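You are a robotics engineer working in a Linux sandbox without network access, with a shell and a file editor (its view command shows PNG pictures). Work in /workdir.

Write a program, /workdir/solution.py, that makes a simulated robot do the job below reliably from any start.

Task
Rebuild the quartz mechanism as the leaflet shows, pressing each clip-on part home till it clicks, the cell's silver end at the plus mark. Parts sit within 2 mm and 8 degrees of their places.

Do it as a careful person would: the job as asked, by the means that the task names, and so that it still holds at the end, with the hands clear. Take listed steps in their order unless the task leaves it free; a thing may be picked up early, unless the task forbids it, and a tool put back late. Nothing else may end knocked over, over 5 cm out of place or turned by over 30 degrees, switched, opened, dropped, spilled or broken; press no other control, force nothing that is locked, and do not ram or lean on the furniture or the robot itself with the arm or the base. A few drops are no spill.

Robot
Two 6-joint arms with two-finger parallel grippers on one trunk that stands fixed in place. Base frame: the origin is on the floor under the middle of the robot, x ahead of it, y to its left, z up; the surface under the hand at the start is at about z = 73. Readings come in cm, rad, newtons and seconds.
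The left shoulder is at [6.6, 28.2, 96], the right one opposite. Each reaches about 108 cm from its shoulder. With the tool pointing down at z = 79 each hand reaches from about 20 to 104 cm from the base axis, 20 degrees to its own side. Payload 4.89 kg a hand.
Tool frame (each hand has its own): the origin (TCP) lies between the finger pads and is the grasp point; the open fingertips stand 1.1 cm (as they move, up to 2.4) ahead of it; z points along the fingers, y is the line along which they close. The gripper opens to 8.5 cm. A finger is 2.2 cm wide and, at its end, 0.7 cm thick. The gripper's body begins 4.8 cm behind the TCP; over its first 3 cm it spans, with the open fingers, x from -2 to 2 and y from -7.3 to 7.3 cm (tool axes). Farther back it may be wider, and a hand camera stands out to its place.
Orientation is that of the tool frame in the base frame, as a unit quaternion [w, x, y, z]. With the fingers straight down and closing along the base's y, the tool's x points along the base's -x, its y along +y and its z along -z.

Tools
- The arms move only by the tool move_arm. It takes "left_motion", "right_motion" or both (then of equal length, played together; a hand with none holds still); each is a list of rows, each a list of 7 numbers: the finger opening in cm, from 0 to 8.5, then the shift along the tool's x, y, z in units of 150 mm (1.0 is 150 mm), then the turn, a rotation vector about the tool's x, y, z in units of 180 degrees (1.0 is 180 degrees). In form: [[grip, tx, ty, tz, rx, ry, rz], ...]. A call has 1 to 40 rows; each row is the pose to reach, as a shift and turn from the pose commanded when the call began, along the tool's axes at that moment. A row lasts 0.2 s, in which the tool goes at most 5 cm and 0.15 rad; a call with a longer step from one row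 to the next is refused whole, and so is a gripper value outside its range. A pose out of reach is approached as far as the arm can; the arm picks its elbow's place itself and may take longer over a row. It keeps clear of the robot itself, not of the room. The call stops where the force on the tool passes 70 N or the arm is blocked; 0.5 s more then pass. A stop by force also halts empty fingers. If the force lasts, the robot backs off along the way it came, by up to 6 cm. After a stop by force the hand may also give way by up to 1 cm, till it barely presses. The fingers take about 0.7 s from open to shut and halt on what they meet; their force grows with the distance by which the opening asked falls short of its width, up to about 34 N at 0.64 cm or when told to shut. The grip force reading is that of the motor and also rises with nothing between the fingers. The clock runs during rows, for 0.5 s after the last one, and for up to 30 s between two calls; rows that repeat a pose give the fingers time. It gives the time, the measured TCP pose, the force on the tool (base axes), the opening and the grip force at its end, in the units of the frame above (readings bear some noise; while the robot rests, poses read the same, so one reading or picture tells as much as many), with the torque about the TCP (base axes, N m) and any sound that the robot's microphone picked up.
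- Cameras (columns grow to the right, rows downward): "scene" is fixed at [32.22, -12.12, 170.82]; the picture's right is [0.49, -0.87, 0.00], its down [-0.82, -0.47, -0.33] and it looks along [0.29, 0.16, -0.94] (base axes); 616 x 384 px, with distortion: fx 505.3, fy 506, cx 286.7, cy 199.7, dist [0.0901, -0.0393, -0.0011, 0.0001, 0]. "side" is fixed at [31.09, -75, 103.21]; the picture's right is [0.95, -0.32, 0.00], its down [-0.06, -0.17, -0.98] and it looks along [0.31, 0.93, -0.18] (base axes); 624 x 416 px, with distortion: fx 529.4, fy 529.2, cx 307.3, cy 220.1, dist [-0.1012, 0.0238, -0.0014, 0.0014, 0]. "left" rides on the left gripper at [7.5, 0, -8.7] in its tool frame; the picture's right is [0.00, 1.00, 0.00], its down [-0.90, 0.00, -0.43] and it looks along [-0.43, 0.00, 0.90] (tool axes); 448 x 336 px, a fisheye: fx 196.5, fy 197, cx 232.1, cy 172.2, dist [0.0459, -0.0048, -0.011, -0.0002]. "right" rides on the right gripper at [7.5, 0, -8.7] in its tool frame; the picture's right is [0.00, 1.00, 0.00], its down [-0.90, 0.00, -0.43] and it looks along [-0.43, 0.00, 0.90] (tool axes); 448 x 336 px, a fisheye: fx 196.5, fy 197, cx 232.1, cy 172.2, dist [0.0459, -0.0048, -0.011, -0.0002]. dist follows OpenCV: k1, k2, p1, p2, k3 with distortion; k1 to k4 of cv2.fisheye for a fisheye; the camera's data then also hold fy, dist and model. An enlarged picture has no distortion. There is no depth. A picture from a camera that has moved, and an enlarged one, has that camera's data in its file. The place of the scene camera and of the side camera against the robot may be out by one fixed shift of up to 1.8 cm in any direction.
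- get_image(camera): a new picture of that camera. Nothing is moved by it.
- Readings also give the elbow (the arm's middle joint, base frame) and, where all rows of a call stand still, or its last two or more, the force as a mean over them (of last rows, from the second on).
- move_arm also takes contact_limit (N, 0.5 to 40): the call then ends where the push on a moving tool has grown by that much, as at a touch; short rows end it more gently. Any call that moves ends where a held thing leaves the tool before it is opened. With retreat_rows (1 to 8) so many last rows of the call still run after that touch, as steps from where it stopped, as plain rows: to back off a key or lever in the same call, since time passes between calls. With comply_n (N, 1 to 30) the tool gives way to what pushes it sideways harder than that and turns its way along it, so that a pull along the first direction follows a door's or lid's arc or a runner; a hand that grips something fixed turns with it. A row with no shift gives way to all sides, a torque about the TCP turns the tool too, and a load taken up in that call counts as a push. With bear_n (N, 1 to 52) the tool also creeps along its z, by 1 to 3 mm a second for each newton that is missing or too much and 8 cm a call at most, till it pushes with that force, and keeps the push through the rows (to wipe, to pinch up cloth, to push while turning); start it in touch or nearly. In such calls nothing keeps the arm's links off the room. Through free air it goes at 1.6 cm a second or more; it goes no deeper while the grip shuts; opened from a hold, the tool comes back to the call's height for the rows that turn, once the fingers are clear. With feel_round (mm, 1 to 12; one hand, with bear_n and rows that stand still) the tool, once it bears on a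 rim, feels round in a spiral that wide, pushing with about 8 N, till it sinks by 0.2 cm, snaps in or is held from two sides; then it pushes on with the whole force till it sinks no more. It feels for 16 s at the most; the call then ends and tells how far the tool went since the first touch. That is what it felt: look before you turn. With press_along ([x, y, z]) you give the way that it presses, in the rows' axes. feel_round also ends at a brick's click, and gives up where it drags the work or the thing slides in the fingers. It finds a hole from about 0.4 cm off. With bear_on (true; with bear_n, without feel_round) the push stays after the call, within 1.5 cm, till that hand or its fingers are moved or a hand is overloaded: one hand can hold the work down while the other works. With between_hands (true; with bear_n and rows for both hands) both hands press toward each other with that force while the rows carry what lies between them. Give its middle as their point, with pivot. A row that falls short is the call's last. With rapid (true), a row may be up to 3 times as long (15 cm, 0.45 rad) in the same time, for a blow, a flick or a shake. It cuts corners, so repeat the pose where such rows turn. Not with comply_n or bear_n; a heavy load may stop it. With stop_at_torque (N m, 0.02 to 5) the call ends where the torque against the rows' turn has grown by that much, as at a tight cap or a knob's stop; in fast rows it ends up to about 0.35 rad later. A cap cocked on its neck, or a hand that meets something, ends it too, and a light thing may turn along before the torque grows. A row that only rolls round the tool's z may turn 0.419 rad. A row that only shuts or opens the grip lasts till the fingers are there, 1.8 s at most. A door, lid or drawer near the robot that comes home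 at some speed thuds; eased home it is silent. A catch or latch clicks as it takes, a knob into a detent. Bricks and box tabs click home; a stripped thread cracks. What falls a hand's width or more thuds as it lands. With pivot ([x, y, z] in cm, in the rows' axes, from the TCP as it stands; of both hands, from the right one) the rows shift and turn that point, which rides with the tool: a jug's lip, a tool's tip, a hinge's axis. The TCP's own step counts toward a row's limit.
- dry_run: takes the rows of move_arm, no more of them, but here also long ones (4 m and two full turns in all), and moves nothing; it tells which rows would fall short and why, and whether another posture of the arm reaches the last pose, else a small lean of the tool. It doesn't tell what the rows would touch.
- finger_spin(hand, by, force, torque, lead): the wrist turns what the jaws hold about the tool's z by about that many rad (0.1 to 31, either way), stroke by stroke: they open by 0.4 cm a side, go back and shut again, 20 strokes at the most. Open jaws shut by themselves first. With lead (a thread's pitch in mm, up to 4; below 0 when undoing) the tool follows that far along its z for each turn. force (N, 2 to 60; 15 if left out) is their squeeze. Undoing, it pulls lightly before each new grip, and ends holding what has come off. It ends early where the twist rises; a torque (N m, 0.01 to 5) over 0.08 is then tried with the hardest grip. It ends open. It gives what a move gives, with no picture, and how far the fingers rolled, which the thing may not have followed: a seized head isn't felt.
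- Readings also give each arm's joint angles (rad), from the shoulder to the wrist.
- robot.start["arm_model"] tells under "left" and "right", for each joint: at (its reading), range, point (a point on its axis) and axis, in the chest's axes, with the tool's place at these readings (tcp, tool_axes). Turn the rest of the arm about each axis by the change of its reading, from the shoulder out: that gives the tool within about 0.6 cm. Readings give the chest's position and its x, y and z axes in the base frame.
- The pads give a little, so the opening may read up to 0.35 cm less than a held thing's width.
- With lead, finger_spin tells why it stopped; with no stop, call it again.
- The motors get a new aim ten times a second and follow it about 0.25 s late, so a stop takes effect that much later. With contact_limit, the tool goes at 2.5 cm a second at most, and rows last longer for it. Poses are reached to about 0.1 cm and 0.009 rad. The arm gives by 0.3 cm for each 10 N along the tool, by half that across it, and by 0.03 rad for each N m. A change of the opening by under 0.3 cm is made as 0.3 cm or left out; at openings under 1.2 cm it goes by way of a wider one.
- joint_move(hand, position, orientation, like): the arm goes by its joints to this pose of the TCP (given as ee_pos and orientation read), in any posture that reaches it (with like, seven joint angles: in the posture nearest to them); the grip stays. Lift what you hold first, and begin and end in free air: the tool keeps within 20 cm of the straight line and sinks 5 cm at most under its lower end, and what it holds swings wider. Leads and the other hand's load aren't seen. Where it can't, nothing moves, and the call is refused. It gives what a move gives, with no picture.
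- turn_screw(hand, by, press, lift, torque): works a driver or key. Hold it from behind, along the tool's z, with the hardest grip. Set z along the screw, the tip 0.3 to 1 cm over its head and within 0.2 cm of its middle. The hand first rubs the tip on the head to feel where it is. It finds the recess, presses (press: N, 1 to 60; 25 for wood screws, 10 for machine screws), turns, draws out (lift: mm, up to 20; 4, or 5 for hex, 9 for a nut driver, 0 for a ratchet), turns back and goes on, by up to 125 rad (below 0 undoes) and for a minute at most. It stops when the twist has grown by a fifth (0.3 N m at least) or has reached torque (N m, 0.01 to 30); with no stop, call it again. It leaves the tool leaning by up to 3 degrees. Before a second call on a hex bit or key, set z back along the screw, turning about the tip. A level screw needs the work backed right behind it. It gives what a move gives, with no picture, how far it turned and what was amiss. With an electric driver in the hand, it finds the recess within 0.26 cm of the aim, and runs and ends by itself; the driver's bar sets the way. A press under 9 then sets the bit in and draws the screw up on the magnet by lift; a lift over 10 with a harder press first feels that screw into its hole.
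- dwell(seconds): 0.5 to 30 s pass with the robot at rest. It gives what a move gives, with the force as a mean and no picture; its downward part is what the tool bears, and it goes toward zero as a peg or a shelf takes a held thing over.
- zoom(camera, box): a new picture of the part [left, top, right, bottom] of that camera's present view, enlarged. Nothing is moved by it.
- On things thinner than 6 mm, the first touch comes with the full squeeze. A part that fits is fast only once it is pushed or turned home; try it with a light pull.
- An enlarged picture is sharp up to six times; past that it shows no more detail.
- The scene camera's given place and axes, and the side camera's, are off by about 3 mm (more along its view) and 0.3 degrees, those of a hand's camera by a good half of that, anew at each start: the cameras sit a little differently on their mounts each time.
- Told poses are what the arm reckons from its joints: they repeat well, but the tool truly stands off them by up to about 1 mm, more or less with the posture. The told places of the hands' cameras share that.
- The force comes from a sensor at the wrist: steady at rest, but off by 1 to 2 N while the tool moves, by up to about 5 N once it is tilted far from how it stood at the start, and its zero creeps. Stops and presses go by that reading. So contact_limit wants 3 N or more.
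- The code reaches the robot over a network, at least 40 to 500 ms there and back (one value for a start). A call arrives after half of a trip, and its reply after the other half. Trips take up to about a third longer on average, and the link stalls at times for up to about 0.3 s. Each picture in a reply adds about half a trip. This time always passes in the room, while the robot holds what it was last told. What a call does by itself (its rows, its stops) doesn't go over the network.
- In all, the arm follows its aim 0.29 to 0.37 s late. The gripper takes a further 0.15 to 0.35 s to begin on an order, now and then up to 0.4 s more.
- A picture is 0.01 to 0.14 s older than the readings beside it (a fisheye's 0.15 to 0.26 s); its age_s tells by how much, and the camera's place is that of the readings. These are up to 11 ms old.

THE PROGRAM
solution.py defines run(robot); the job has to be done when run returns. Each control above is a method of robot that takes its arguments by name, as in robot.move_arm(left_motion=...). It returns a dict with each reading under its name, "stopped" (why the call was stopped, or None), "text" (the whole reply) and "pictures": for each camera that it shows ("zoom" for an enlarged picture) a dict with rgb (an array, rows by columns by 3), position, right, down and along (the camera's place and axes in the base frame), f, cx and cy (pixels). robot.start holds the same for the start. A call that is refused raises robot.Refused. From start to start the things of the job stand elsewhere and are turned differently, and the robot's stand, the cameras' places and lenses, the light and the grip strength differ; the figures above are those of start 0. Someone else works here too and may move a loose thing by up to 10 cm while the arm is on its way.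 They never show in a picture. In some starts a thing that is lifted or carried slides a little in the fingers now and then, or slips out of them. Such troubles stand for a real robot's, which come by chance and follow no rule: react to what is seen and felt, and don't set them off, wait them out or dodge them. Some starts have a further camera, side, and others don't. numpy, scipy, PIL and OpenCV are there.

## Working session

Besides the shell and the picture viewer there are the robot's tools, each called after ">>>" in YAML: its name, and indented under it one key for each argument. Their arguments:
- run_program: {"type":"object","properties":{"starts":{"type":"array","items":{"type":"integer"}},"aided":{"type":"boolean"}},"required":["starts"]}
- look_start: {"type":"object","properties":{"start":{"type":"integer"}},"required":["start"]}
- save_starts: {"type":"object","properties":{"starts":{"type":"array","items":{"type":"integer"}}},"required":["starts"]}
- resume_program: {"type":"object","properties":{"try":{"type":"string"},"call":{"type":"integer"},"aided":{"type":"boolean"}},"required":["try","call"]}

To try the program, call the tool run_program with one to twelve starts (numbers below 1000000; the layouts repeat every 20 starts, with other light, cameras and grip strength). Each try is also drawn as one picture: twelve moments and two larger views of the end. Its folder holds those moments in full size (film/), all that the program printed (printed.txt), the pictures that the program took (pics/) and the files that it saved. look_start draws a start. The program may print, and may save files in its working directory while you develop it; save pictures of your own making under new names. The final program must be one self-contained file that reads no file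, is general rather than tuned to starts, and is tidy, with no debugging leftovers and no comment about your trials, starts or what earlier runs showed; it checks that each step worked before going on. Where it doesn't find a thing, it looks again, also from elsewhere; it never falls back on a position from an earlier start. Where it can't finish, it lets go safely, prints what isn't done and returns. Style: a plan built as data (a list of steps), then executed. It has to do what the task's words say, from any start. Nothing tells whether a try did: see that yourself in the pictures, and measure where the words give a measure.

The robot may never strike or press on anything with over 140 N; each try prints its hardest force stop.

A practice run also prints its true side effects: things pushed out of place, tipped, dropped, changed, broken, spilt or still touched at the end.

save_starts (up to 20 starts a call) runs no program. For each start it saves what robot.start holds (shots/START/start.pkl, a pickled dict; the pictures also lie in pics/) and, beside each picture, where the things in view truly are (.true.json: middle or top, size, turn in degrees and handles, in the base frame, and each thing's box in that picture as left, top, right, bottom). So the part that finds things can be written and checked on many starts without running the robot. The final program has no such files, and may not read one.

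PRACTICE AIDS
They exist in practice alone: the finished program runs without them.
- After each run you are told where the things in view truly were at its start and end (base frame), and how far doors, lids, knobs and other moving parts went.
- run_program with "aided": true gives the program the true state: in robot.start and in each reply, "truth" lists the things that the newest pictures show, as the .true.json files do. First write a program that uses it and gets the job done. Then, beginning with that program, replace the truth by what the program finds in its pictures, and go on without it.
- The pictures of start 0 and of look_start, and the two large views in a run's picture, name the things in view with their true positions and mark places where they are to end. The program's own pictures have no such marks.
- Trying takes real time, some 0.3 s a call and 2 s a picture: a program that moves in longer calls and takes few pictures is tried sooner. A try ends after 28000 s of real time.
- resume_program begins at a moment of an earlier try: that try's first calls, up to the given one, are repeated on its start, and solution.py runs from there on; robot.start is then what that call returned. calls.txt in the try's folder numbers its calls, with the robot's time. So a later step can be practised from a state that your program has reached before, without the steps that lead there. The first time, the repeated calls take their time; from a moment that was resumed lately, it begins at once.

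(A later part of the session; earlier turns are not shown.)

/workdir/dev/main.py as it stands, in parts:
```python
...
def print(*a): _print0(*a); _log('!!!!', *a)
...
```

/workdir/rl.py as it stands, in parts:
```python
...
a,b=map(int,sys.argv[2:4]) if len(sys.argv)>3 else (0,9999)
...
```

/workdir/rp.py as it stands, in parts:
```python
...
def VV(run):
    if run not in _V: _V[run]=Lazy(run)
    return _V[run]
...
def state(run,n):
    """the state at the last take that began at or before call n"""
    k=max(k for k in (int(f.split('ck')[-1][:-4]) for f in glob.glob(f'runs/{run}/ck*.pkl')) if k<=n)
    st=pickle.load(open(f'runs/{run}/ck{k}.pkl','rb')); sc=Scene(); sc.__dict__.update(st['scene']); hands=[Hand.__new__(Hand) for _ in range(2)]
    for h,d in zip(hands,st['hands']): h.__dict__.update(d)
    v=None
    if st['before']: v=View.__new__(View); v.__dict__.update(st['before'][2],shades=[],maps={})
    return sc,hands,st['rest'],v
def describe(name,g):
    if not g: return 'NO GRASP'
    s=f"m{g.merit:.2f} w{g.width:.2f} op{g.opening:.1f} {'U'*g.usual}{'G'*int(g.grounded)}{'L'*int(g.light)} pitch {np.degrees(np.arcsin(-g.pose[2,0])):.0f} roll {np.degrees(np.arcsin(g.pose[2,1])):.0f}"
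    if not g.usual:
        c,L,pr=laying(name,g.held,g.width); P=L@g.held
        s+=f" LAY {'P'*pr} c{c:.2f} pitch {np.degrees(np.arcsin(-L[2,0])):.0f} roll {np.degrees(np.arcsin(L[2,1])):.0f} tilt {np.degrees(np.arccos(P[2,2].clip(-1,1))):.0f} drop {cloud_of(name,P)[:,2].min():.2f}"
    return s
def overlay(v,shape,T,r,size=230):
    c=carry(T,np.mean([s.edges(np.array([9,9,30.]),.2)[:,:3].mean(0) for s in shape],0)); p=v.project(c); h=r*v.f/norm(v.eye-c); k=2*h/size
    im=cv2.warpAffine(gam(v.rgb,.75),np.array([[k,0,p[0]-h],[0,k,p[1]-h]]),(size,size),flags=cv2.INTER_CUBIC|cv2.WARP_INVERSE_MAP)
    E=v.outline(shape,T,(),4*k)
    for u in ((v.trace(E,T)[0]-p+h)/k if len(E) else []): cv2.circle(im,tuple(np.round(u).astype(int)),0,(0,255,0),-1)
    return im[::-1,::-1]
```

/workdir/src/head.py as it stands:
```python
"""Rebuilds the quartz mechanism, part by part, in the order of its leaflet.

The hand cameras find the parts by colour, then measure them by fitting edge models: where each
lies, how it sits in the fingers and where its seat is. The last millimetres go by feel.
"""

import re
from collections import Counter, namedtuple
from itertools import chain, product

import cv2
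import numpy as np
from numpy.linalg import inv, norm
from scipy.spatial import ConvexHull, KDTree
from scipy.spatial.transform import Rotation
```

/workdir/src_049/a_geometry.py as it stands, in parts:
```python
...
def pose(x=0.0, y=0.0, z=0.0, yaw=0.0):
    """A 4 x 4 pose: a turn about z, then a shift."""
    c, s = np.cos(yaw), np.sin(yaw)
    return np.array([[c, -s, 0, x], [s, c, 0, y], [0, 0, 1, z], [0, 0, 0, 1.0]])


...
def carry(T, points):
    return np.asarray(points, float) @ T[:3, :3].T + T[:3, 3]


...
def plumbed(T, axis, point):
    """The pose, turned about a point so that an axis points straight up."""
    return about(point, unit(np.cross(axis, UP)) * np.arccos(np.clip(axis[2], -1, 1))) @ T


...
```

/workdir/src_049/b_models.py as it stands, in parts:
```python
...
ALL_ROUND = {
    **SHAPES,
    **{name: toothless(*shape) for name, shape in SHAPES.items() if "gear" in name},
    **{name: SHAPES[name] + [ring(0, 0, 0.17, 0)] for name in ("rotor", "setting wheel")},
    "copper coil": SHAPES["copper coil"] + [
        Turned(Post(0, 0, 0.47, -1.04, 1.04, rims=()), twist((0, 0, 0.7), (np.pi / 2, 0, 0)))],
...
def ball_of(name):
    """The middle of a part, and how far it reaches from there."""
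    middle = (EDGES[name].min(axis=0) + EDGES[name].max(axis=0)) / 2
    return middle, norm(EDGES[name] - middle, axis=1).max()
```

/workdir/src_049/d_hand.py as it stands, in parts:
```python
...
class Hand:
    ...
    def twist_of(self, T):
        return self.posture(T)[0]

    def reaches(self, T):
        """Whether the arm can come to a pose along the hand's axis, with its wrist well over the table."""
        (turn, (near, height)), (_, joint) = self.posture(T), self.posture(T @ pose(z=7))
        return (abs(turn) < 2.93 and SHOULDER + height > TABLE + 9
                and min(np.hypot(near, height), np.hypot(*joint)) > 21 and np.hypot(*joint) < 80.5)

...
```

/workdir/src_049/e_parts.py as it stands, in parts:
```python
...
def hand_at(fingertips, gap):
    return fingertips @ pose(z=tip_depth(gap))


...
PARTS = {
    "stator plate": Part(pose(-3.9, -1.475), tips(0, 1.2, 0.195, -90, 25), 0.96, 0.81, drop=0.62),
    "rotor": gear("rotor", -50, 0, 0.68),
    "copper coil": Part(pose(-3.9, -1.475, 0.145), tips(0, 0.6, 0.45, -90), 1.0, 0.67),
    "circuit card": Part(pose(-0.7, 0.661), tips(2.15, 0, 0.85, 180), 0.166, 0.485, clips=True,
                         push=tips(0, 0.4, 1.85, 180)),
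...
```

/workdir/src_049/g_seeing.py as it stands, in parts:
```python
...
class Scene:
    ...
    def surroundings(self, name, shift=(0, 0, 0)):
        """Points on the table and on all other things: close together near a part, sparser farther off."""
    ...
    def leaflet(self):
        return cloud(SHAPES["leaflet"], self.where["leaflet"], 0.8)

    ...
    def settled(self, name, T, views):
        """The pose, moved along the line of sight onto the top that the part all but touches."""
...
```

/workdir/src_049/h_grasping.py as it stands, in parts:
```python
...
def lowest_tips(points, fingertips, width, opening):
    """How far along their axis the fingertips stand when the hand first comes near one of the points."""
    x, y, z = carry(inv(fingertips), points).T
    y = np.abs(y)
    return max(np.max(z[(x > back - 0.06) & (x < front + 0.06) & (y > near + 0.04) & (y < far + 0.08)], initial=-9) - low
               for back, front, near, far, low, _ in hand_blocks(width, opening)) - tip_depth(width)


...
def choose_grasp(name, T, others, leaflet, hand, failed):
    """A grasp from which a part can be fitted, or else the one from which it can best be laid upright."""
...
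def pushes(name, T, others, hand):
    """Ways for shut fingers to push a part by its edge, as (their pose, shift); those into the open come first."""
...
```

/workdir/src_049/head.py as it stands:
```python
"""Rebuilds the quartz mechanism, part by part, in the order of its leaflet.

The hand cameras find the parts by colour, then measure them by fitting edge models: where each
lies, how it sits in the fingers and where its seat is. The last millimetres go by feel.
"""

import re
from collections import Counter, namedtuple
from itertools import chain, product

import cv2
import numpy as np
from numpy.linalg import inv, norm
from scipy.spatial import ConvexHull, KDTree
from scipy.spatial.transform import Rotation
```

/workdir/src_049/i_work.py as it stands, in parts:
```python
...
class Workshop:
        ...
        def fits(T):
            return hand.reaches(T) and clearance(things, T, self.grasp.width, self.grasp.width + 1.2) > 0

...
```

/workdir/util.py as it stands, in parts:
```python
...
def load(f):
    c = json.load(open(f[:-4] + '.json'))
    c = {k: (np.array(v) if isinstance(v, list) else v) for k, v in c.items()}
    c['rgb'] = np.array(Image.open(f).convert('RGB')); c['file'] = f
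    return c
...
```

```bash
cd /workdir && sed -n 260,502p src/i_work.py
```

```text
            self.held = None
            raise Trouble(f"the {name} was not lifted")
        self.stand_back()
        self.misses = 0
        scene.board_of.pop(name, None)
        del scene.where[name]

    def left_behind(self, name):
        """A light grip can't be felt, so the camera looks whether the plate is between the pads."""
        hand, shape = self.hand, ALL_ROUND[name]
        view = hand.look(carry(hand.at @ self.held, ball_of(name)[0]), ball_of(name)[1] + 3)
        lifted, lying = (fit(shape, search(shape, [T], view, radius)[0].pose, [view], [0.1] * 3 + [0.1] * 3).support
                         for T, radius in ((hand.at @ self.held, 0.3), (self.scene.where[name], 0.6)))
        return lying > lifted + 0.15

    def props(self, name, lean):
        """The hand's poses that leave a flat plate on its block, or a slot plate against the edge of the board."""
        board, P = self.scene.where["parts board"], lean @ self.held
        if name in SLOTS:
            foot, base = pose(*P[:2, 3], 0, np.arctan2(P[1, 2], P[0, 2])), SHAPES["parts board"][0]
            places = [pose(*corner, 0, np.arctan2(side[0], -side[1])) @ pose(-0.3, -along, 0.12)
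                      for corner, side in zip(base.outline, base.sides) for along in np.arange(2.5, norm(side) - 2)]
        else:
            foot, middle = pose(*P[:2, 3], 0, np.arctan2(-P[0, 1], P[1, 1])), PARTS[name].push[:3, 3]
            places = [pose(*BOARDS["parts board"][name]) @ about(middle, turn * UP) for turn in (0, np.pi)]
        return [board @ place @ inv(foot) @ lean for place in places]

    def lay_down(self, name):
        """Props the held part up for a new grip, or lays it on bare wood as upright as the hand can lean."""
        hand, scene, (_, midway, _), (middle, size) = self.hand, self.scene, self.before, ball_of(name)
        _, lean, propped = laying(name, self.held, self.grasp.width)
        things = np.vstack([scene.obstacles(name), scene.leaflet()])

        def fits(T):
            return hand.reaches(T) and clearance(things, T, self.grasp.width, self.grasp.width + 1.2) > 0

        def merit(T):
            spot = carry(T @ self.held, middle)
            free = min(norm(clutter[:, :2] - spot[:2], axis=1).min() - size, 4 if poses else 7)
            far = norm(spot[:2] - midway[:2]) + 2 * max(norm(spot[:2] - hand.pivot) - 72, 0)
            return free + 3 * min(clearance(clutter, T, 0, 8.5), 2) - 0.1 * far + abs(T[0, 1])

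        poses = [T for T in self.props(name, lean) if fits(T)] if propped else []
        clutter = (things[np.abs(things[:, 2] - TABLE - 1) > 0.01] if poses else things)[::3]
        if poses:
            T = max(poses, key=merit) if name in SLOTS else poses[0]
            foot = (T @ self.held)[:3, 3]
            self.travel(hand, pose(*foot[:2], TRAVEL + 1, np.pi), rest=3)
            T = scene.measure_board("parts board", hand.look(foot, 8)) @ T
        else:
            lean = twist(-carry(lean @ self.held, middle) * (1, 1, 0)) @ lean
            spots = [spot for spot in midway + lattice((-24, 24), (-24, 24), (0, 0), step=3)
                     if spot[0] > 38 and hand.sign * spot[1] > -12 and scene.on_bench(spot)]
            T = max(filter(hand.reaches, (pose(x, y, TABLE, heading) @ lean for x, y, _ in spots
                                          for heading in np.radians([90, 135, 180, 225, 270]))), key=merit)
        self.travel(hand, pose(z=2.2) @ T)
        hand.settle(pose(z=0.8) @ T, 0.1)
        hand.lower(T, 3.0)
        self.laid, self.held = hand.at @ self.held, None
        self.astray = carry(self.laid, middle)
        hand.fingers(min(hand.gap + 1.2, 8.5))
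        hand.go(pose(z=0.1) @ hand.aim @ pose(z=2), hand.aim @ pose(z=6), step=1.0)

    def draw_off_cover(self, name):
        """A part may be caught on the loose cover; the other hand keeps that on the bench."""
        hand, way = self.hand, self.scene.way_off_cover(name)
        if way.any():
            corners = carry(self.scene.where["smoky cover"], list(product((-3.8, 3.8), (-1.6, 1.6), [2.1])))
            self.hold_down(min(corners, key=lambda corner: corner @ way + hand.sign * corner[1]), 1.1)
            start = hand.at
            hand.send(hand.line(hand.aim, twist(3.8 * way) @ hand.aim, 0.12))
            if norm(hand.force[:2]) > 4:
                self.scene.where["smoky cover"] = hand.at @ inv(start) @ self.scene.where["smoky cover"]
                raise Trouble(f"the {name} is caught on the cover")

    def check_hold(self, name):
        if not self.hand.holds(self.grasp.width):
            raise Trouble(f"the {name} is not in the fingers")

    def look_in_hand(self, name):
        self.check_hold(name)
        hand = self.hand
        view = hand.look(carry(hand.at @ self.held, (0, 0, 0.4)), radius_of(name) + 1.5)
        return view, self.scene.measure_held(name, hand, self.held, view)

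    def over_bare_wood(self, name):
        """A pose near the housing in which the camera sees nothing else behind the held part."""
        hand, housing = self.hand, self.scene.where["housing"]
        T = above(self.seated_hand(name, housing), TRAVEL)
        eye, middle = (T @ hand.mount)[:3, 3], carry(T @ self.held, (0, 0, 0.6))
        leaflet, enough = self.scene.leaflet(), 1.2 * radius_of(name) + 1.6
        clutter = np.vstack([self.scene.obstacles(name), leaflet[leaflet[:, 2] < middle[2]]])
        shrink = (middle[2] - eye[2]) / (clutter[:, 2:] - eye[2])

        def merit(shift):
            room = norm(eye + (clutter - shift - eye) * shrink - middle, axis=1).min()
            return min(room, enough) - 0.04 * norm(shift) - 0.03 * norm(T[:3, 3] + shift - hand.at[:3, 3])

        shifts = [housing[:3, :3] @ shift for shift in product(range(-16, 17), range(-13, 5), [0])]
        for spot in (twist(shift) @ T for shift in sorted(shifts, key=merit, reverse=True)):
            within_reach = norm(spot[:2, 3] - hand.pivot) < 84 and hand.sign * spot[1, 3] > -20
            if within_reach and clearance(leaflet, spot, 0, 8.5) > 2.5:
                return spot
        return T

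    def examine(self, name):
        """Measures how the part sits in the fingers."""
        self.travel(self.hand, self.over_bare_wood(name), rest=3)
        _, found = self.look_in_hand(name)
        if found.support < SEEN - 0.1:
            raise Trouble(f"the {name} is not to be seen in the fingers")
        self.held = found.pose

    # ---- fitting it

    def seated_hand(self, name, housing):
        """The hand's pose when the part that it holds is home."""
        part, held = PARTS[name], self.held
        if part.teeth is not None:
            held = held @ pose(yaw=-yaw_of(held) - yaw_of(part.grip))
        return housing @ part.seat @ inv(held)

    def line_up(self, name):
        """Brings the part just over its seat. If it seems to have slid on the way, it is examined anew."""
        part, hand, scene = PARTS[name], self.hand, self.scene
        hover = max(part.entry + 0.5, {"stator plate": 2.6, "rotor": 2.6, "smoky cover": 3.2}.get(name, 0))
        for again in (True, False):
            self.travel(hand, pose(z=hover) @ self.seated_hand(name, scene.where["housing"]), rest=3)
            view, found = self.look_in_hand(name)
            if not again or norm((found.pose - self.held)[:3, 3]) < 0.1:
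                break
            self.examine(name)
        views = [hand.look(scene.where["housing"][:3, 3], 7.5), view]
        self.home = self.seated_hand(name, scene.measure_housing(views, [(SHAPES[name], hand.at @ self.held)]))
        ready = pose(z=part.entry + 0.25) @ self.home
        if hover > part.entry + 0.8:
            hand.go(above(self.home, hand.aim[2, 3]))
            if hand.lower(ready):
                raise Trouble(f"the way down is blocked for the {name}")
        hand.settle(ready, 0.07)

    def insert(self, name):
        """Sets the part on its pins or into its slot, feeling round the place that the camera gives."""
        part, hand, home = PARTS[name], self.hand, self.home
        drop = part.drop
        if name in ARBORS:
            drop = max(drop, self.scene.where["housing"][2, 3] + OVER_GEARS + tip_depth(hand.gap) - home[2, 3])
        deepest = max(part.entry - 0.45, drop - 0.08)
        heights = [*part.entry + np.array([0.25, 0.25, 0.05, -0.1]), part.entry / 2 + deepest / 2, deepest, deepest]
        for x, y in FEELING:
            hand.send([twist(home[:3, :3] @ (x, y, 0) + (0, 0, height)) @ home for height in heights])
            self.check_hold(name)
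            if hand.clicked or hand.at[2, 3] - home[2, 3] < max(part.entry - 0.17, drop + 0.13):
                break
            hand.send([pose(z=part.entry + 0.25 - deepest) @ hand.aim])
        else:
            raise Trouble(f"the {name} does not go in")
        end = twist((*(0.012 * hand.force[:2]), drop - deepest)) @ hand.aim
        if end[2, 3] < hand.aim[2, 3] - 0.3:
            hand.lower(end, 8.0)
        else:
            hand.send([end] * 2)

    def back_up(self, name):
        """The housing is held down by its cover."""
        self.hold_down(carry(self.scene.where["housing"], (3 * self.hand.sign, -3, 2.5)), 0.25)

    def hold_down(self, point, depth):
        """The other hand, leaning to its own side, presses on the cover at this point."""
        other = next(hand for hand in self.hands if hand is not self.hand)
        touch = hand_at(tips(*point, 180, roll=35 * other.sign), 0)
        other.go(pose(z=3.4) @ touch @ pose(z=15), grip=0)
        self.backing = other
        other.go(pose(z=1.4) @ touch, step=2.5, rest=1)
        if not other.lower(pose(z=-0.3) @ touch):
            raise Trouble("the other hand does not feel the cover")
        pressing = other.line(other.aim, pose(z=-depth) @ other.aim, 0.25)
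        other.send(pressing + pressing[-1:] * 2)

    def stand_back(self, _=None):
        if self.backing:
            other, self.backing = self.backing, None
            lifted = pose(z=other.at[2, 3] - other.aim[2, 3] + 1.3) @ other.aim
            other.go(lifted, lifted @ pose(z=15))
            self.park(other)

    def press_held(self, name):
        """A thin part is kept in the fingers till it has clicked."""
        hand = self.hand
        hand.press(22 if name in SLOTS else 24)
        if name in SLOTS and not hand.clicked and hand.at[2, 3] > self.home[2, 3] + 0.22:
            raise Trouble(f"the {name} did not go home")

    def release(self, name):
        self.hand.let_go()
        self.held, self.scene.where[name] = None, self.scene.seat(name)
        self.astray = self.scene.middle(name)
        self.hand.rise(3.0)

    def press_home(self, name):
        """If it has not clicked yet, shut fingers press on its middle."""
        hand = self.hand
        if not hand.clicked:
            touch = self.scene.seat(name) @ hand_at(PARTS[name].push, 0)
            hand.go(above(hand.aim, touch[2, 3] + 3), pose(z=3) @ touch, grip=0)
            hand.settle(pose(z=1) @ touch)
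            hand.lower(pose(z=-0.3) @ touch)
            hand.press(44)
            hand.rise(3.0)
        if not hand.clicked:
            raise Trouble(f"the {name} did not click")

    def inspect(self, name):
        hand, seat = self.hand, self.scene.seat(name)
        hand.go(hand.aim, grip=8.5, rest=4)
        seen = self.scene.is_seated(name, hand.look(carry(seat, (0, 0, 0.4)), radius_of(name) + 1.5))
        if not (seen or hand.clicked):
            raise Trouble(f"the {name} is not in its seat")
        self.scene.placed.append(name)
        self.astray, self.failed = None, []

    # ---- after trouble

    def recover(self, name):
        """Lifts the hands clear. A part that is not properly held is let go; a grip that keeps failing is given up."""
        self.stand_back()
        hand = self.hand
        if self.held is not None:
            self.astray, self.strikes = carry(hand.at @ self.held, ball_of(name)[0]), self.strikes + 1
            self.grasp = self.grasp._replace(usual=self.grasp.usual and self.strikes < 3)
            self.held = self.held if hand.holds(self.grasp.width) else None
        if hand:
            if self.held is None and hand.grip == 0:
                hand.let_go()
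            try:
                hand.rise(max(TRAVEL - hand.aim[2, 3], 1.0), rest=1)
            except Trouble:
                out = hand.at[:2, 3] - hand.pivot
                hand.go(twist((*(10 * unit(out) * np.sign(60 - norm(out))), 4)) @ hand.aim, step=2.0, rest=1)

    def put_back(self, name):
        if self.held is not None:
            self.lay_down(name)
```

```bash
cd /workdir && cat dev/main.py dev/e5.py dev/f1.py && cat rl.py && cat rp.py
```

```text
# ======== development wrapper
import resource as _res, time as _time, pickle as _pickle, sys as _sys, traceback as _tb
from PIL import Image as _Image
_LOG, _OUT = [], open('log.txt', 'w', buffering=1)
_print0, _T0 = print, _time.time()
def _log(*a): _print0(*a, file=_OUT)
def print(*a): _print0(*a); _log('!!!!', *a)
class Traced:
    def __init__(s, robot):
        s._r = robot; s.start = robot.start; s.Refused = robot.Refused; s.n = 0; s.t = 0; s.truth = None
    def __getattr__(s, name):
        f = getattr(s._r, name)
        def call(**kw):
            rep = s.last = f(**kw); s.n += 1; s.truth = rep.get('truth'); s.truth = s.truth.get('things') if isinstance(s.truth, dict) else s.truth
            if name == 'move_arm':
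                side = 'left' if 'left_motion' in kw else 'right'; s.t = rep['clock']
                rows = kw.get(side + '_motion'); opt = ' '.join(f'{k[:3]}{v}' for k, v in kw.items() if 'motion' not in k)
                extra = [l[:l.find(';')] if l.startswith('stopped') else l for l in rep['text'].splitlines() if not l.startswith(('left', 'right', 'clock', 'chest')) and l.strip()]
                _log(f" c{s.n} t{rep['clock']:.0f} {side[0]} n{len(rows)} g{rows[-1][0]:.2f} {opt} -> {rep[side+'_ee_pos']} gap {rep[side+'_finger_gap']} F {rep.get(side+'_mean force', rep[side+'_contact_force'])}", ' | '.join(extra)[:260])
            elif 'heard' in rep['text'].lower(): _log(' c%d' % s.n, name, 'HEARD', rep['text'][-200:])
            return rep
        return call
_fit0, _count = fit, [0]
def _overlay(v, items, shades=(), scale=2):
    im = cv2.resize((255 * (v.rgb / 255.) ** 0.7).astype(np.uint8), None, fx=scale, fy=scale, interpolation=cv2.INTER_CUBIC)
    for k, (shape, T) in enumerate(items):
        E = v.outline(shape, T, shades, 3)
        if not len(E): continue
        uv = np.round((v.trace(E, T)[0] + .5) * scale - .5).astype(int); im[uv[:, 1], uv[:, 0]] = im[uv[:, 1], uv[:, 0] + 1] = (0, 255, 0)
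    return im[::-1, ::-1]
def _name(shape):
    return 'housing' if shape is HOUSING else next((k for k, v in SHAPES.items() if v is shape), 'other')
_FITS = []
def fit(shape, T, views, play, shades=(), **kw):
    out = _fit0(shape, T, views, play, shades, **kw); _count[0] += 1
    F = kw.get('frame', T); d = untwist(inv(F) @ out.pose @ inv(T) @ F); dp = F[:3, :3].T @ (out.pose[:3, 3] - T[:3, 3])
    if re.search(r'likeness|locate', _sys._getframe(1).f_code.co_qualname): return out
    _log(f"   fit{_count[0]} {_name(shape)} {_sys._getframe(1).f_code.co_qualname.split('.')[1]} pic{[getattr(v,'n','?') for v in views]} sup {out.support:.2f} at {out.pose[:3,3].round(3)} yaw {np.degrees(yaw_of(out.pose)):.1f} d {dp.round(2)} r {np.degrees(d[3:]).round(1)}")
    _FITS.append((_count[0], shape if _name(shape) == 'other' else _name(shape), out.pose, [v.n for v in views], [(_name(s), P) for s, P in shades if _name(s) != 'other']))
    return out
_look0 = Hand.look
def _look(self, *a, **k):
    v = _look0(self, *a, **k); v.n = self.robot.n
    _LOG.append(dict(n=v.n, side=self.side, at=self.at, gap=self.gap, camera=v.camera, f=v.f, c=v.centre, row=v.finger_row))
    return v
Hand.look = _look
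_find0 = TablePlan.find
def _find(self, mark, count=1):
    fs = _find0(self, mark, count); f = fs[0]; _log('   find', next((k for k, v in MARKS.items() if v is mark), 'board'), round(f.support, 2), f.pose[:3, 3].round(1), round(np.degrees(yaw_of(f.pose)))); return fs
_lik0 = Scene.likeliest
def _lik(self, name, plan):
    f = _lik0(self, name, plan); _log('   LIKELIEST', name, round(f.support, 2), None if f.pose is None else f.pose[:3, 3].round(1)); return f
Scene.likeliest = _lik
_hc0 = hole_contrast
def hole_contrast(v, T):
    c = _hc0(v, T); _log('   HOLE', round(c, 2)); return c
TablePlan.find = _find
_held0 = Scene.measure_held
def _held(self, name, hand, held, view):
    f = _held0(self, name, hand, held, view); out = f.pose; _log('   HELD', name, out[:3, 3].round(3), 'change', (out - held)[:3, 3].round(3), 'tilt', np.degrees(np.arcsin(out[:2, 2])).round(1), 'sup', round(f.support, 2), 'pic', view.n)
    for t in hand.robot.truth or []:
        if t['name'] == name: _log('   TRUE', t['centre'], t['tilt'], 'inhand', carry(inv(hand.at), t['centre']).round(2), 'seen', carry(out, (0, 0, t['size'][2] / 2)).round(2))
    return f
Scene.measure_held = _held
_seated0 = Workshop.seated_hand
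def _seated(self, name, housing):
    out = _seated0(self, name, housing); _log('   HOME', out[:3, 3].round(3)); return out
Workshop.seated_hand = _seated
_locate0 = locate
def locate(name, views, around, changes, hints):
    t0 = _time.process_time(); f = _locate0(name, views, around, changes, hints); T = f.pose; c = carry(T, ball_of(name)[0])
    t = next((t for t in _ROBOT[0].truth or [] if t['name'] == name), None)
    _log('   LOCATE', name, 'pics', [v.n for v in views], 'around', around.round(1), 'sup', round(f.support, 2), 'share', round(float(changes.share(cloud_of(name, T))), 2), 'at', c.round(2), 'tilt', round(np.degrees(np.arccos(T[2, 2].clip(-1, 1)))), 'TRUE', t and (t['centre'], t['tilt']), f'{_time.process_time() - t0:.0f}s')
    _FITS.append((-views[0].n, name, T, [v.n for v in views], [])); _save()
    return f
_places0 = Changes.places
def _places(self, size, near):
    out = _places0(self, size, near); _log('   PLACES pic', self.view.n, [list(map(float, p[:2].round(1))) for p in out], 'near', near.round(1)); cv2.imwrite(f'chg{self.view.n}.png', np.uint8(255 * self.image)); return out
Changes.places = _places
_choose0 = choose_grasp
def choose_grasp(name, T, others, leaflet, hand, failed):
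    t0 = _time.process_time(); g = _choose0(name, T, others, leaflet, hand, failed)
    _log('   GRASP', name, g and f'merit {g.merit:.2f} w {g.width:.2f} op {g.opening:.2f} usual {g.usual} grounded {g.grounded} light {g.light} at {g.pose[:3, 3].round(2)} head {np.degrees(yaw_of(g.pose)):.0f} pitch {np.degrees(np.arcsin(-g.pose[2, 0])):.0f} roll {np.degrees(np.arcsin(g.pose[2, 1])):.0f} lay {laying(name, g.held, g.width).cost:.2f}', f'{_time.process_time() - t0:.0f}s')
    return g
_lay0 = Workshop.lay_down
def _lay(self, name):
    cost, L, propped = laying(name, self.held, self.grasp.width); P = L @ self.held
    _log(f'   LAY {name} cost {cost:.2f} {"PROP" * propped} pitch {np.degrees(np.arcsin(-L[2, 0])):.0f} roll {np.degrees(np.arcsin(L[2, 1])):.0f} tilt {np.degrees(np.arccos(P[2, 2].clip(-1, 1))):.0f} drop {cloud_of(name, P)[:, 2].min():.2f}'); _lay0(self, name)
    _log('   LAY at', self.astray.round(2), 'head', round(np.degrees(yaw_of(self.hand.at))))
Workshop.lay_down = _lay
_pushes0 = pushes
def pushes(name, T, others, hand):
    t0 = _time.process_time(); w = _pushes0(name, T, others, hand); d = w and w[0]
    _log('   GRASP push', name, len(w), d and (d[0][:3, 3].round(1), round(np.degrees(yaw_of(d[0]))), round(np.degrees(np.arcsin(-d[0][2, 0]))), d[1].round(1)), f'{_time.process_time() - t0:.0f}s'); return w
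_board0 = Scene.measure_board
def _board(self, board, view):
    out = _board0(self, board, view); p = view.eye * (1, 1, 0); r = _ROBOT[0]
    _log('   LAY board shift', (carry(out, p) - p).round(2), round(np.degrees(yaw_of(out)), 1), 'pic', view.n, [(t['centre'], t['tilt']) for t in r.truth or [] if t['centre'][2] > 78]); return out
Scene.measure_board = _board
_left0 = Workshop.left_behind
def _left(self, name):
    out = _left0(self, name); _log('   GRASP left_behind', out, [(t['centre'], t['tilt']) for t in _ROBOT[0].truth or [] if t['name'] == name]); return out
Workshop.left_behind = _left
_ROBOT = []
def _state(shop):
    return dict(n=shop.hands[0].robot.n, scene=shop.scene.__dict__, hands=[{k: v for k, v in h.__dict__.items() if k != 'robot'} for h in shop.hands], hand=shop.hands.index(shop.hand) if shop.hand else None,
                rest={k: tuple(v) if isinstance(v, Grasp) else [tuple(g) for g in v] if k == 'failed' else v for k, v in shop.__dict__.items() if k not in ('hands', 'scene', 'hand', 'backing', 'before')},
                before=shop.before and (shop.hands.index(shop.before[0]), shop.before[1], {k: v for k, v in shop.before[2].__dict__.items() if k not in ('shades', 'maps')}))
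def _save():
    _pickle.dump(_LOG, open('views.pkl', 'wb'))
    _pickle.dump([(i, s if isinstance(s, str) else 'other', P, n, sh) for i, s, P, n, sh in _FITS], open('fits.pkl', 'wb'))
def _wrap(action):
    f = getattr(Workshop, action)
    def g(self, subject=None):
        if _sys._getframe(1).f_code.co_name == 'attempt':
            r = self.hands[0].robot; _log(f'== {action} {subject} c{r.n} t{r.t:.0f}', f'rss {_res.getrusage(0).ru_maxrss >> 10} real {_time.time() - _T0:.0f}' if action == 'take' else '')
            if action == 'take': _pickle.dump(_state(self), open(f'ck{r.n}.pkl', 'wb')); _save()
        return f(self, subject)
    setattr(Workshop, action, g)
for _a in {s.action for s in make_plan()} | {'recover', 'put_back'}: _wrap(_a)
np.set_printoptions(suppress=True)
_run0, _init0, _plan0 = run, Workshop.__init__, make_plan
def run(robot):
    global make_plan
    robot = Traced(robot); _ROBOT.append(robot)
    if RESUME:
        st = _pickle.load(open(RESUME, 'rb')); robot.n = st['n']
        def init(self, robot):
            self.hands = [Hand.__new__(Hand) for _ in range(2)]; self.scene = Scene(); self.scene.__dict__.update(st['scene']); self.__dict__.update(st['rest']); self.backing = None; self.misses = 0
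            for h, d in zip(self.hands, st['hands']): h.__dict__.update(d); h.robot = robot
            self.hand = None if st['hand'] is None else self.hands[st['hand']]
            self.grasp = self.grasp and Grasp(*self.grasp); self.failed = [Grasp(*g) for g in self.failed]; self.before = None
            if st['before']:
                v = View.__new__(View); v.__dict__.update(st['before'][2], shades=[], maps={}); self.before = self.hands[st['before'][0]], st['before'][1], v
        Workshop.__init__ = init
        make_plan = lambda: [s for s in _plan0()[3:] if s.subject not in st['scene']['placed']]
    try: _run0(robot)
    except Exception: _log(_tb.format_exc()); raise
    finally: _save(); _print0('sim time', robot.t, 'cpu', round(_time.process_time()))
RESUME = None
# every chosen part is let fall once on its way; a part that is given up is skipped
import random as _random
_rnd, _todo = _random.Random(), []
_travel0 = Workshop.travel
def _travel(self, h, goal, **o):
    step = _sys._getframe(1).f_code.co_name; name = _sys._getframe(1).f_locals.get('name')
    if step in ('examine', 'line_up') and name in _todo and (step == 'line_up' or _rnd.random() < .6):
        _todo.remove(name); width = self.grasp.width
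        h.go(above(h.aim, TRAVEL)); rows = h.line(h.aim, above(goal, TRAVEL), 2.0); k = max(int(_rnd.uniform(.15, 1) * len(rows)) - 2, 0); rows = rows[:k + 5]; rows += rows[-1:] * 3
        steps = [untwist(UPRIGHT @ inv(h.aim) @ T @ UPRIGHT) for T in rows]
        rep = h.robot.move_arm(**{h.side + '_motion': [[float(v) for v in (0 if i < k else min(width + .6, 8.5), *s[:3] / 15, *s[3:] / np.pi)] for i, s in enumerate(steps)]})
        h.read(rep); h.aim = h.at if rep['stopped'] else rows[-1]; h.grip = min(width + .6, 8.5)
        raise Trouble('DROPPED')
    return _travel0(self, h, goal, **o)
Workshop.travel = _travel
def _run0(robot):
    _rnd.seed(int(abs(sum(robot.start['pictures']['scene']['position'])) * 1000) + SEED); _todo.extend(DROPS or _rnd.sample(list(PARTS), COUNT))
    shop, plan, failures, index = Workshop(robot), make_plan(), Counter(), 0
    plan = [s for s in plan if not ONLY or s.subject in ONLY or s.subject not in PARTS]
    def attempt(action, subject):
        try: getattr(shop, action)(subject); return True
        except (Trouble, robot.Refused) as trouble: _log('!!!!', f"{action} ({subject}): {trouble}"); return False
        except Exception: _log('!!!! CRASH', _tb.format_exc()); failures[subject] += 2; return False
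    while index < len(plan):
        action, subject = plan[index]
        if subject == LAST and action == 'take': break
        if attempt(action, subject): index += 1; continue
        failures[subject] += 1; attempt('recover', subject); subjects = [s.subject for s in plan]
        if failures[subject] >= 6 + (DROPS or []).count(subject) - 1:
            attempt('put_back', subject); print('GAVE UP', subject); shop.astray = shop.held = None; shop.failed, shop.misses = [], 0; shop.scene.board_of.pop(subject, None)
            index = len(plan) - subjects[::-1].index(subject)
        else: index = subjects.index(subject)
    attempt('clear_hands', None)
SEED, COUNT, LAST, DROPS, ONLY = 0, 16, None, None, None
DROPS = ['circuit card', 'bridge plate', 'silver contact', 'gold contact', 'hanger plate']; ONLY = DROPS + ['smoky cover']
"""rl.py RUN [from to]: the recovery lines of logs"""
import sys,glob,re
a,b=map(int,sys.argv[2:4]) if len(sys.argv)>3 else (0,9999)
for d in sorted(glob.glob(f'/workdir/runs/{sys.argv[1]}*'),key=lambda d:int(d.split('start')[1])):
    print(d.split('/')[-1]); n=0
    for l in open(d+'/log.txt'):
        m=re.match(r' c(\d+)',l); n=int(m[1]) if m else n
        if a<=n<=b and re.match(r'!!!!|\s+(LOCATE|GRASP|LAY)|\w*Error|  File|== inspect',l) and 'LAY at' not in l:
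            l=re.sub(r'\s+',' ',l.strip())
            for x,y in ((r'!!!! \w+ \([^)]*\): ','!'),('usual True','U'),('grounded True','G'),('light True','L'),(r'(usual|grounded|light) False ?',''),(r'pics \[.*?\] around \[.*?\] ',''),(r' \d+s$',''),(r'(circuit|silver|gold|bridge|hanger|stator|copper|smoky|setting) (card|contact|plate|coil|cover|wheel) ?',''),(r'\[ ','['),(r' \]',']'),(r', ',' '),('merit ','m'),(r' at \[[^\]]*\] head',' h'),('pitch ','p'),('roll ','r'),(r'share \S+ ',''),('LOCATE','LOC'),('GRASP','GR'),('the fingers ',''),(r'; the commanded.*',''),(r'(\d\.\d)\d\b(?=[^\[]*\] tilt)',r'\1')):
                l=re.sub(x,y,l)
            print(f' {n}',l[:130])
"""replay helper: state of a run at a take"""
import os,re,time
os.environ['OMP_NUM_THREADS']=os.environ['OPENBLAS_NUM_THREADS']='1'
from off import *
cv2.setNumThreads(1)
_V={}
def VV(run):
    if run not in _V: _V[run]=Lazy(run)
    return _V[run]
class Lazy:
    def __init__(s,run):
        d=f'/workdir/runs/{run}'; log=pickle.load(open(d+'/views.pkl','rb')); fs=sorted(glob.glob(d+'/pics/*_zoom.png'),key=lambda f:int(f.split('/')[-1].split('_')[0]))
        s.d={l['n']:(l,f) for l,f in zip(log,fs[:len(log)])}
    def __getitem__(s,n):
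        l,f=s.d[n]; v=View(dict(rgb=np.array(Image.open(f).convert('RGB')),f=l['f'],cx=l['c'][0],cy=l['c'][1]),l['camera'],[(finger_shape(l['gap']),l['at'])])
        v.n,v.at,v.gap,v.side,v.finger_row=l['n'],l['at'],l['gap'],l['side'],l.get('row',np.inf); return v
def state(run,n):
    """the state at the last take that began at or before call n"""
    k=max(k for k in (int(f.split('ck')[-1][:-4]) for f in glob.glob(f'runs/{run}/ck*.pkl')) if k<=n)
    st=pickle.load(open(f'runs/{run}/ck{k}.pkl','rb')); sc=Scene(); sc.__dict__.update(st['scene']); hands=[Hand.__new__(Hand) for _ in range(2)]
    for h,d in zip(hands,st['hands']): h.__dict__.update(d)
    v=None
    if st['before']: v=View.__new__(View); v.__dict__.update(st['before'][2],shades=[],maps={})
    return sc,hands,st['rest'],v
def describe(name,g):
    if not g: return 'NO GRASP'
    s=f"m{g.merit:.2f} w{g.width:.2f} op{g.opening:.1f} {'U'*g.usual}{'G'*int(g.grounded)}{'L'*int(g.light)} pitch {np.degrees(np.arcsin(-g.pose[2,0])):.0f} roll {np.degrees(np.arcsin(g.pose[2,1])):.0f}"
    if not g.usual:
        c,L,pr=laying(name,g.held,g.width); P=L@g.held
        s+=f" LAY {'P'*pr} c{c:.2f} pitch {np.degrees(np.arcsin(-L[2,0])):.0f} roll {np.degrees(np.arcsin(L[2,1])):.0f} tilt {np.degrees(np.arccos(P[2,2].clip(-1,1))):.0f} drop {cloud_of(name,P)[:,2].min():.2f}"
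    return s
def overlay(v,shape,T,r,size=230):
    c=carry(T,np.mean([s.edges(np.array([9,9,30.]),.2)[:,:3].mean(0) for s in shape],0)); p=v.project(c); h=r*v.f/norm(v.eye-c); k=2*h/size
    im=cv2.warpAffine(gam(v.rgb,.75),np.array([[k,0,p[0]-h],[0,k,p[1]-h]]),(size,size),flags=cv2.INTER_CUBIC|cv2.WARP_INVERSE_MAP)
    E=v.outline(shape,T,(),4*k)
    for u in ((v.trace(E,T)[0]-p+h)/k if len(E) else []): cv2.circle(im,tuple(np.round(u).astype(int)),0,(0,255,0),-1)
    return im[::-1,::-1]
```

```bash
cd /workdir && python3 rl.py 049_start4 | cut -c1-220 | head -120
```

```text
049_start4
 43 !DROPPED
 51 LOC sup 1.0 at [44.0 4.0 73.0] tilt 77 TRUE ([44.1 4.1 73.1] 76)
 51 GR m2.50 w 3.80 op 4.70 h -90 p-41 r0 lay 0.15
 59 LAY cost 0.15 PROP p24 r0 tilt 12 drop -0.00
 60 LAY board shift [0.01 0.14 0.] 0.0 pic 61 [([43.9 -20.6 81.9] 34)]
 74 LOC sup 0.8 at [43.3 -20.5 73.6] tilt 28 TRUE ([43.4 -20.5 73.8] 27)
 74 GR m4.59 w 0.17 op 2.68 U h -80 p-0 r-0 lay 0.14
 95 == inspect c95 t212
 111 !DROPPED
 119 LOC sup 0.7 at [56.8 0.4 73.7] tilt 28 TRUE ([56.9 0.5 73.9] 28)
 119 GR m1.62 w 7.60 op 8.50 G h -68 p-25 r17 lay 0.07
 127 !missed the 
 136 LOC sup 0.73 at [57.1 0.1 73.6] tilt 25 TRUE ([57.2 0.2 73.8] 25)
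 136 GR m2.24 w 7.60 op 8.50 G h -66 p-4 r14 lay 0.13
 144 !missed the 
 153 LOC sup 0.78 at [57.9 0.1 73.4] tilt 11 TRUE ([58.0 0.1 73.6] 11)
 153 GR m2.55 w 7.60 op 8.50 U G h 101 p-1 r-2 lay 0.28
 153 GR push 26 (array([54.8 -0.9 75.6]) -165 -10 array([1.9 0.5 0.]))
 153 GR m2.53 w 7.60 op 8.50 U G h 101 p-1 r-2 lay 0.28
 167 LOC sup 0.77 at [59.6 0.5 73.4] tilt 8 TRUE ([59.7 0.6 73.6] 7)
 167 GR m2.49 w 3.35 op 4.25 h 8 p-28 r1 lay 0.27
 175 LAY cost 0.31 PROP p-36 r0 tilt 0 drop 0.19
 177 LAY board shift [0.02 0.11 0.] -0.0 pic 178 [([57.2 -9.0 82.6] 36)]
 190 LOC sup 0.83 at [55.6 -8.7 74.9] tilt 0 TRUE ([55.7 -8.7 75.0] 0)
 190 GR m3.27 w 7.60 op 8.50 U h -173 p-10 r-0 lay 0.80
 213 == inspect c213 t516
 228 !DROPPED
 236 LOC sup 0.81 at [67.7 4.1 72.8] tilt 84 TRUE ([67.8 4.2 73.1] 85)
 236 GR m1.47 w 1.20 op 1.70 G L h -23 p-36 r-0 lay 0.76
 248 GR left_behind False [([67.8 4.1 75.2] 86)]
 248 LAY cost 0.82 p-30 r0 tilt 90 drop 0.20
 262 LOC sup 0.65 at [67.6 -7.2 72.9] tilt 84 TRUE ([67.7 -7.2 73.1] 85)
 262 GR m1.70 w 1.20 op 1.70 G L h -90 p-48 r0 lay 0.15
 272 GR left_behind False [([67.7 -7.2 75.3] 86)]
 272 LAY cost 0.15 PROP p24 r0 tilt 12 drop -0.00
 274 LAY board shift [-0.14 -0.02 0.] -0.1 pic 275 [([47.3 -25.9 81.6] 38)]
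 287 LOC sup 0.71 at [46.4 -25.8 73.6] tilt 27 TRUE ([46.5 -25.8 73.8] 27)
 287 GR m3.28 w 1.20 op 2.10 h 97 p15 r0 lay 0.13
 295 LAY cost 0.13 PROP p-0 r0 tilt 12 drop -0.00
 307 LOC sup 0.64 at [67.6 -6.8 72.9] tilt 84 TRUE ([67.7 -6.8 73.1] 85)
 307 GR m1.51 w 1.20 op 1.70 G L h 91 p36 r-0 lay 0.16
 318 GR left_behind False [([67.6 -6.9 75.2] 87)]
 318 LAY cost 0.16 PROP p-36 r0 tilt 12 drop -0.00
 320 LAY board shift [-0.03 -0.01 0.] 0.1 pic 321 [([46.1 -25.9 81.8] 51)]
 334 LOC sup 0.72 at [46.7 -26.5 72.9] tilt 86 TRUE ([46.7 -26.6 73.1] 85)
 334 GR m1.28 w 1.20 op 1.70 G L h 99 p-46 r-2 lay 0.74
 344 GR left_behind False [([46.7 -26.6 75.3] 86)]
 344 LAY cost 0.78 p-30 r0 tilt 102 drop -0.00
 357 LOC sup 0.58 at [67.5 -7.3 72.9] tilt 86 TRUE ([67.6 -7.4 73.1] 85)
 357 GR m1.40 w 1.20 op 1.70 G L h -82 p-38 r-3 lay 0.16
 367 GR left_behind False [([67.5 -7.5 75.3] 90)]
 367 LAY cost 0.16 PROP p36 r0 tilt 12 drop 0.00
 369 LAY board shift [0.01 0.02 0.] -0.1 pic 370 []
 382 LOC sup 0.53 at [44.8 -25.1 73.7] tilt 84 TRUE ([49.7 -20.0 74.1] 85)
 388 LOC sup 0.6 at [49.6 -20.0 73.9] tilt 84 TRUE ([49.7 -20.0 74.1] 85)
 388 GR m1.56 w 1.20 op 1.70 G L h 70 p36 r0 lay 0.17
 399 GR left_behind False [([49.6 -20.1 76.3] 86)]
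 399 LAY cost 0.16 PROP p-36 r0 tilt 12 drop -0.00
 401 LAY board shift [-0.02 -0.02 0.] -0.0 pic 402 [([45.9 -25.8 81.7] 49)]
 407 !the does not come to lie so that it can be fitted
 415 LOC sup 0.63 at [46.4 -25.8 73.7] tilt 19 TRUE ([46.5 -25.8 73.9] 18)
 415 GR m3.83 w 0.13 op 2.16 U h -174 p-0 r0 lay 0.14
 464 !the did not click
 473 LOC sup 0.58 at [57.3 10.6 75.2] tilt 15 TRUE ([57.4 10.6 75.4] 14)
 473 GR m3.61 w 0.13 op 1.95 U h -0 p0 r-0 lay 0.14
 496 == inspect c496 t1297
 509 !DROPPED
 517 LOC sup 0.7 at [55.1 -5.9 74.3] tilt 124 TRUE ([55.1 -5.9 74.5] 125)
 517 GR m3.28 w 1.20 op 2.10 h -82 p-4 r0 lay 0.86
 525 LAY cost 0.86 p-0 r0 tilt 120 drop -0.00
 538 LOC sup 0.73 at [67.3 -4.9 72.9] tilt 84 TRUE ([67.3 -4.9 73.1] 85)
 538 GR m1.66 w 1.20 op 1.70 G L h 89 p-48 r-0 lay 0.15
 548 GR left_behind False [([67.3 -4.9 75.4] 86)]
 548 LAY cost 0.15 PROP p24 r0 tilt 12 drop 0.00
 550 LAY board shift [-0.16 -0. 0.] 0.1 pic 551 [([47.2 -25.8 81.5] 37)]
 564 LOC sup 0.82 at [46.4 -25.7 73.7] tilt 17 TRUE ([46.5 -25.7 73.9] 16)
 564 GR m3.72 w 0.13 op 2.05 U h -173 p-0 r0 lay 0.14
 585 == inspect c585 t1530
 615 == inspect c615 t1579
 630 !DROPPED
 638 LOC sup 0.9 at [62.0 -8.8 72.9] tilt 0 TRUE ([62.1 -8.9 73.1] 0)
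 638 GR m1.19 w 3.00 op 3.50 G L h -173 p-36 r-0 lay 0.13
 648 !missed the 
 656 LOC sup 0.89 at [62.0 -8.8 72.9] tilt 0 TRUE ([62.1 -8.9 73.1] 0)
 656 GR m1.15 w 3.00 op 3.50 G L h 7 p-36 r0 lay 0.13
 667 GR left_behind False [([62.1 -8.9 75.1] 0)]
 667 LAY cost 0.32 PROP p-36 r0 tilt 0 drop 0.19
 670 LAY board shift [-0.03 0.01 0.] -0.1 pic 671 [([58.8 -21.5 81.5] 40)]
 683 LOC sup 0.48 at [59.6 -21.5 75.1] tilt 65 TRUE ([61.5 -21.6 73.8] 153)
 689 LOC sup 0.81 at [61.4 -21.6 73.6] tilt 28 TRUE ([61.5 -21.6 73.8] 153)
 689 GR m1.93 w 3.00 op 3.50 U G L h -173 p-38 r0 lay 0.51
 699 GR left_behind False [([61.4 -21.6 75.9] 153)]
 736 !the did not click
 747 LOC sup 0.86 at [60.4 7.6 74.2] tilt 17 TRUE ([60.4 7.7 74.4] 163)
 747 GR m3.36 w 3.00 op 3.90 U h -180 p-7 r-0 lay 0.85
 791 !the did not click
 802 LOC sup 0.87 at [60.4 7.6 74.3] tilt 14 TRUE ([60.4 7.7 74.5] 166)
 802 GR m3.36 w 3.00 op 3.90 U h 180 p-14 r0 lay 0.83
 846 !the did not click
 857 LOC sup 0.85 at [60.4 7.6 74.2] tilt 17 TRUE ([60.4 7.7 74.4] 163)
 857 GR m3.35 w 3.00 op 3.90 U h 180 p-7 r-0 lay 0.85
 902 !the did not click
 906 !!!! GAVE UP 
```

```bash
cd /workdir && cat off.py | head -40; cat > d1.py <<'E'
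from rp import *
import sys
def located(run,n):
    fs=pickle.load(open(f'runs/{run}/fits.pkl','rb'))
    return [(f[1],f[2],f[3]) for f in fs if f[0]<0 and f[3][-1]<=n+1][-1]
if __name__=='__main__':
    run,n=sys.argv[1],int(sys.argv[2])
    sc,hands,rest,v=state(run,n); name,T,pics=located(run,n); V=[VV(run)[p] for p in pics]
    T=sc.settled(name,T,V); sc.where[name]=T; hand=hands[0] if V[0].side=='right' else hands[1]
    print(name,T.round(2),V[0].side)
    others=sc.surroundings(name)
    part,standing=PARTS[name],plumbed(T,T[:3,2],T[:3,3])
    ft=standing@pose(z=-part.grip[2,3])@part.grip; top=carry(inv(ft)@T,(0,0,1.82))
    print('top',top,'foot',carry(inv(ft),T[:3,3]), 'twist',hand.twist_of(hand_at(ft,0)),hand.reaches(hand_at(ft,0)))
    for op in 2*abs(top[1])+np.array([1,.6]): print(op,lowest_tips(others,ft,part.width,op))
    t0=time.time(); print(describe(name,choose_grasp(name,T,others,sc.leaflet(),hand,[])),time.time()-t0)
    t0=time.time(); print(len(pushes(name,T,others,hand)),time.time()-t0)
    cv2.imwrite('v/a.png',np.hstack([overlay(x,ALL_ROUND[name],T,ball_of(name)[1]+2.2,330) for x in V])[...,::-1])
E
python3 d1.py 049_start4 287; python3 rl.py 049 | grep -n -A1 -E "LOC.*tilt (1[0-9]|2[0-9]) TRUE" | grep -B1 -E "GR m.*w 1.(2|8)0" | cut -c1-150
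```

```text
"""offline helpers: exec src, load logged views"""
import glob, pickle, numpy as np
from util import *
exec(open('/workdir/src/head.py').read() + ''.join('\n' + open(p).read() for p in sorted(glob.glob('/workdir/src/?_*.py'))))
np.set_printoptions(suppress=True, precision=3, linewidth=170)
def views_of(d):
    d = sorted(glob.glob(f'/workdir/runs/{d}'))[0]
    log = pickle.load(open(d + '/views.pkl', 'rb')); fs = sorted(glob.glob(d + '/pics/*_zoom.png'), key=lambda f: int(f.split('/')[-1].split('_')[0])); out = []
    for l, f in zip(log, fs[-len(log):]):
        v = View(dict(rgb=np.array(Image.open(f).convert('RGB')), f=l['f'], cx=l['c'][0], cy=l['c'][1]), l['camera'], [(finger_shape(l['gap']), l['at'])])
        v.n, v.at, v.gap, v.side = l['n'], l['at'], l['gap'], l['side']; out.append(v)
    return out
_views_of = views_of
def views_of(d):
    out = _views_of(d); d = sorted(glob.glob(f'/workdir/runs/{d}'))[0]; log = {l['n']: l for l in pickle.load(open(d + '/views.pkl', 'rb'))}
    for v in out: v.finger_row = log[v.n].get('row', np.inf)
    return out
PAL = {"wood": (170,130,80), "smoke": (110,70,30), "white": (255,255,255), "dark": (20,20,20), "yellow": (255,230,0), "blue": (60,110,255), "green": (0,200,0), "red": (255,0,0), "copper": (200,80,0), "gold": (150,150,0), "steel": (150,150,170)}
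def plan_image(plan, k=0):
    return sum(plan.layers[k][t][..., None] * np.array(PAL[t]) for t in plan.layers[k])[::-1, ::-1]
silver contact [[ -0.11  -0.99  -0.05  46.47]
 [  0.89  -0.12   0.44 -26.24]
 [ -0.45   0.     0.89  73.01]
 [  0.     0.     0.     1.  ]] right
top [0.301 0.813 1.628] foot [0.3 0.  0. ] twist -3.0797129388678277 False
2.6253516964734387 0.9908693155585837
2.225351696473439 0.9908693155584558
m3.28 w1.20 op2.1  pitch 15 roll 0 LAY P c0.13 pitch -0 roll 0 tilt 12 drop -0.00 0.16332268714904785
0 1.9646575450897217
36: 280 LOC sup 0.6 at [56.8 -24.7 73.8] tilt 18 TRUE ([56.8 -24.7 73.9] 14)
37- 280 GR m2.92 w 1.20 op 2.10 h -90 p-42 r-1 lay 0.14
--
420: 287 LOC sup 0.71 at [46.4 -25.8 73.6] tilt 27 TRUE ([46.5 -25.8 73.8] 27)
421- 287 GR m3.28 w 1.20 op 2.10 h 97 p15 r0 lay 0.13
--
536: 249 LOC sup 0.68 at [54.0 -26.1 73.8] tilt 13 TRUE ([54.0 -26.2 73.9] 13)
537- 249 GR m2.97 w 1.20 op 2.10 h -88 p-37 r0 lay 0.14
```

```bash
cd /workdir && python3 rl.py 049_start6 | cut -c1-160 | head -40
```

```text
049_start6
 40 !DROPPED
 48 LOC sup 0.94 at [49.9 -5.2 73.0] tilt 77 TRUE ([49.9 -5.3 73.1] 76)
 48 GR None
 48 GR push 0 []
 48 !there is no room to take the 
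 57 LOC sup 0.96 at [49.8 -5.2 73.0] tilt 77 TRUE ([49.9 -5.3 73.1] 76)
 57 GR None
 57 GR push 0 []
 57 !there is no room to take the 
 66 LOC sup 0.94 at [49.9 -5.2 73.0] tilt 77 TRUE ([49.9 -5.3 73.1] 76)
 66 GR None
 66 GR push 0 []
 66 !there is no room to take the 
 75 LOC sup 0.98 at [49.9 -5.2 73.0] tilt 77 TRUE ([49.9 -5.3 73.1] 76)
 75 GR None
 75 GR push 0 []
 75 !there is no room to take the 
 84 LOC sup 0.94 at [49.9 -5.2 73.0] tilt 77 TRUE ([49.9 -5.3 73.1] 76)
 84 GR None
 84 GR push 0 []
 84 !there is no room to take the 
 86 !!!! GAVE UP 
 98 !DROPPED
 106 LOC sup 0.8 at [64.8 -6.1 74.3] tilt 21 TRUE ([64.8 -6.1 74.5] 21)
 106 GR m2.68 w 3.35 op 4.25 h 94 p-27 r0 lay 0.31
 114 LAY cost 0.33 PROP p-48 r0 tilt 0 drop 0.19
 115 LAY board shift [-0.03 0.11 0.] -0.2 pic 116 [([65.5 -10.9 82.9] 48)]
 128 LOC sup 0.83 at [63.6 -9.5 74.9] tilt 0 TRUE ([63.7 -9.6 75.0] 0)
 128 GR m3.31 w 7.60 op 8.50 U h 3 p-0 r0 lay 0.71
 152 == inspect c152 t388
 166 !DROPPED
 174 LOC sup 0.63 at [74.2 2.5 73.0] tilt 85 TRUE ([74.2 2.6 73.1] 85)
 174 GR None
 174 GR push 43 (array([75.2 0.9 75.5]) -165 0 array([-0.5 1.9 0.]))
 174 GR m1.55 w 1.20 op 1.70 G L h -23 p-37 r0 lay 0.17
 188 LOC sup 0.64 at [74.0 3.2 73.0] tilt 82 TRUE ([74.0 3.2 73.1] 85)
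 188 GR m1.07 w 1.20 op 1.70 G L h -25 p-34 r2 lay 0.16
 199 GR left_behind True [([74.0 3.2 73.1] 85)]
 199 !the was not lifted
```

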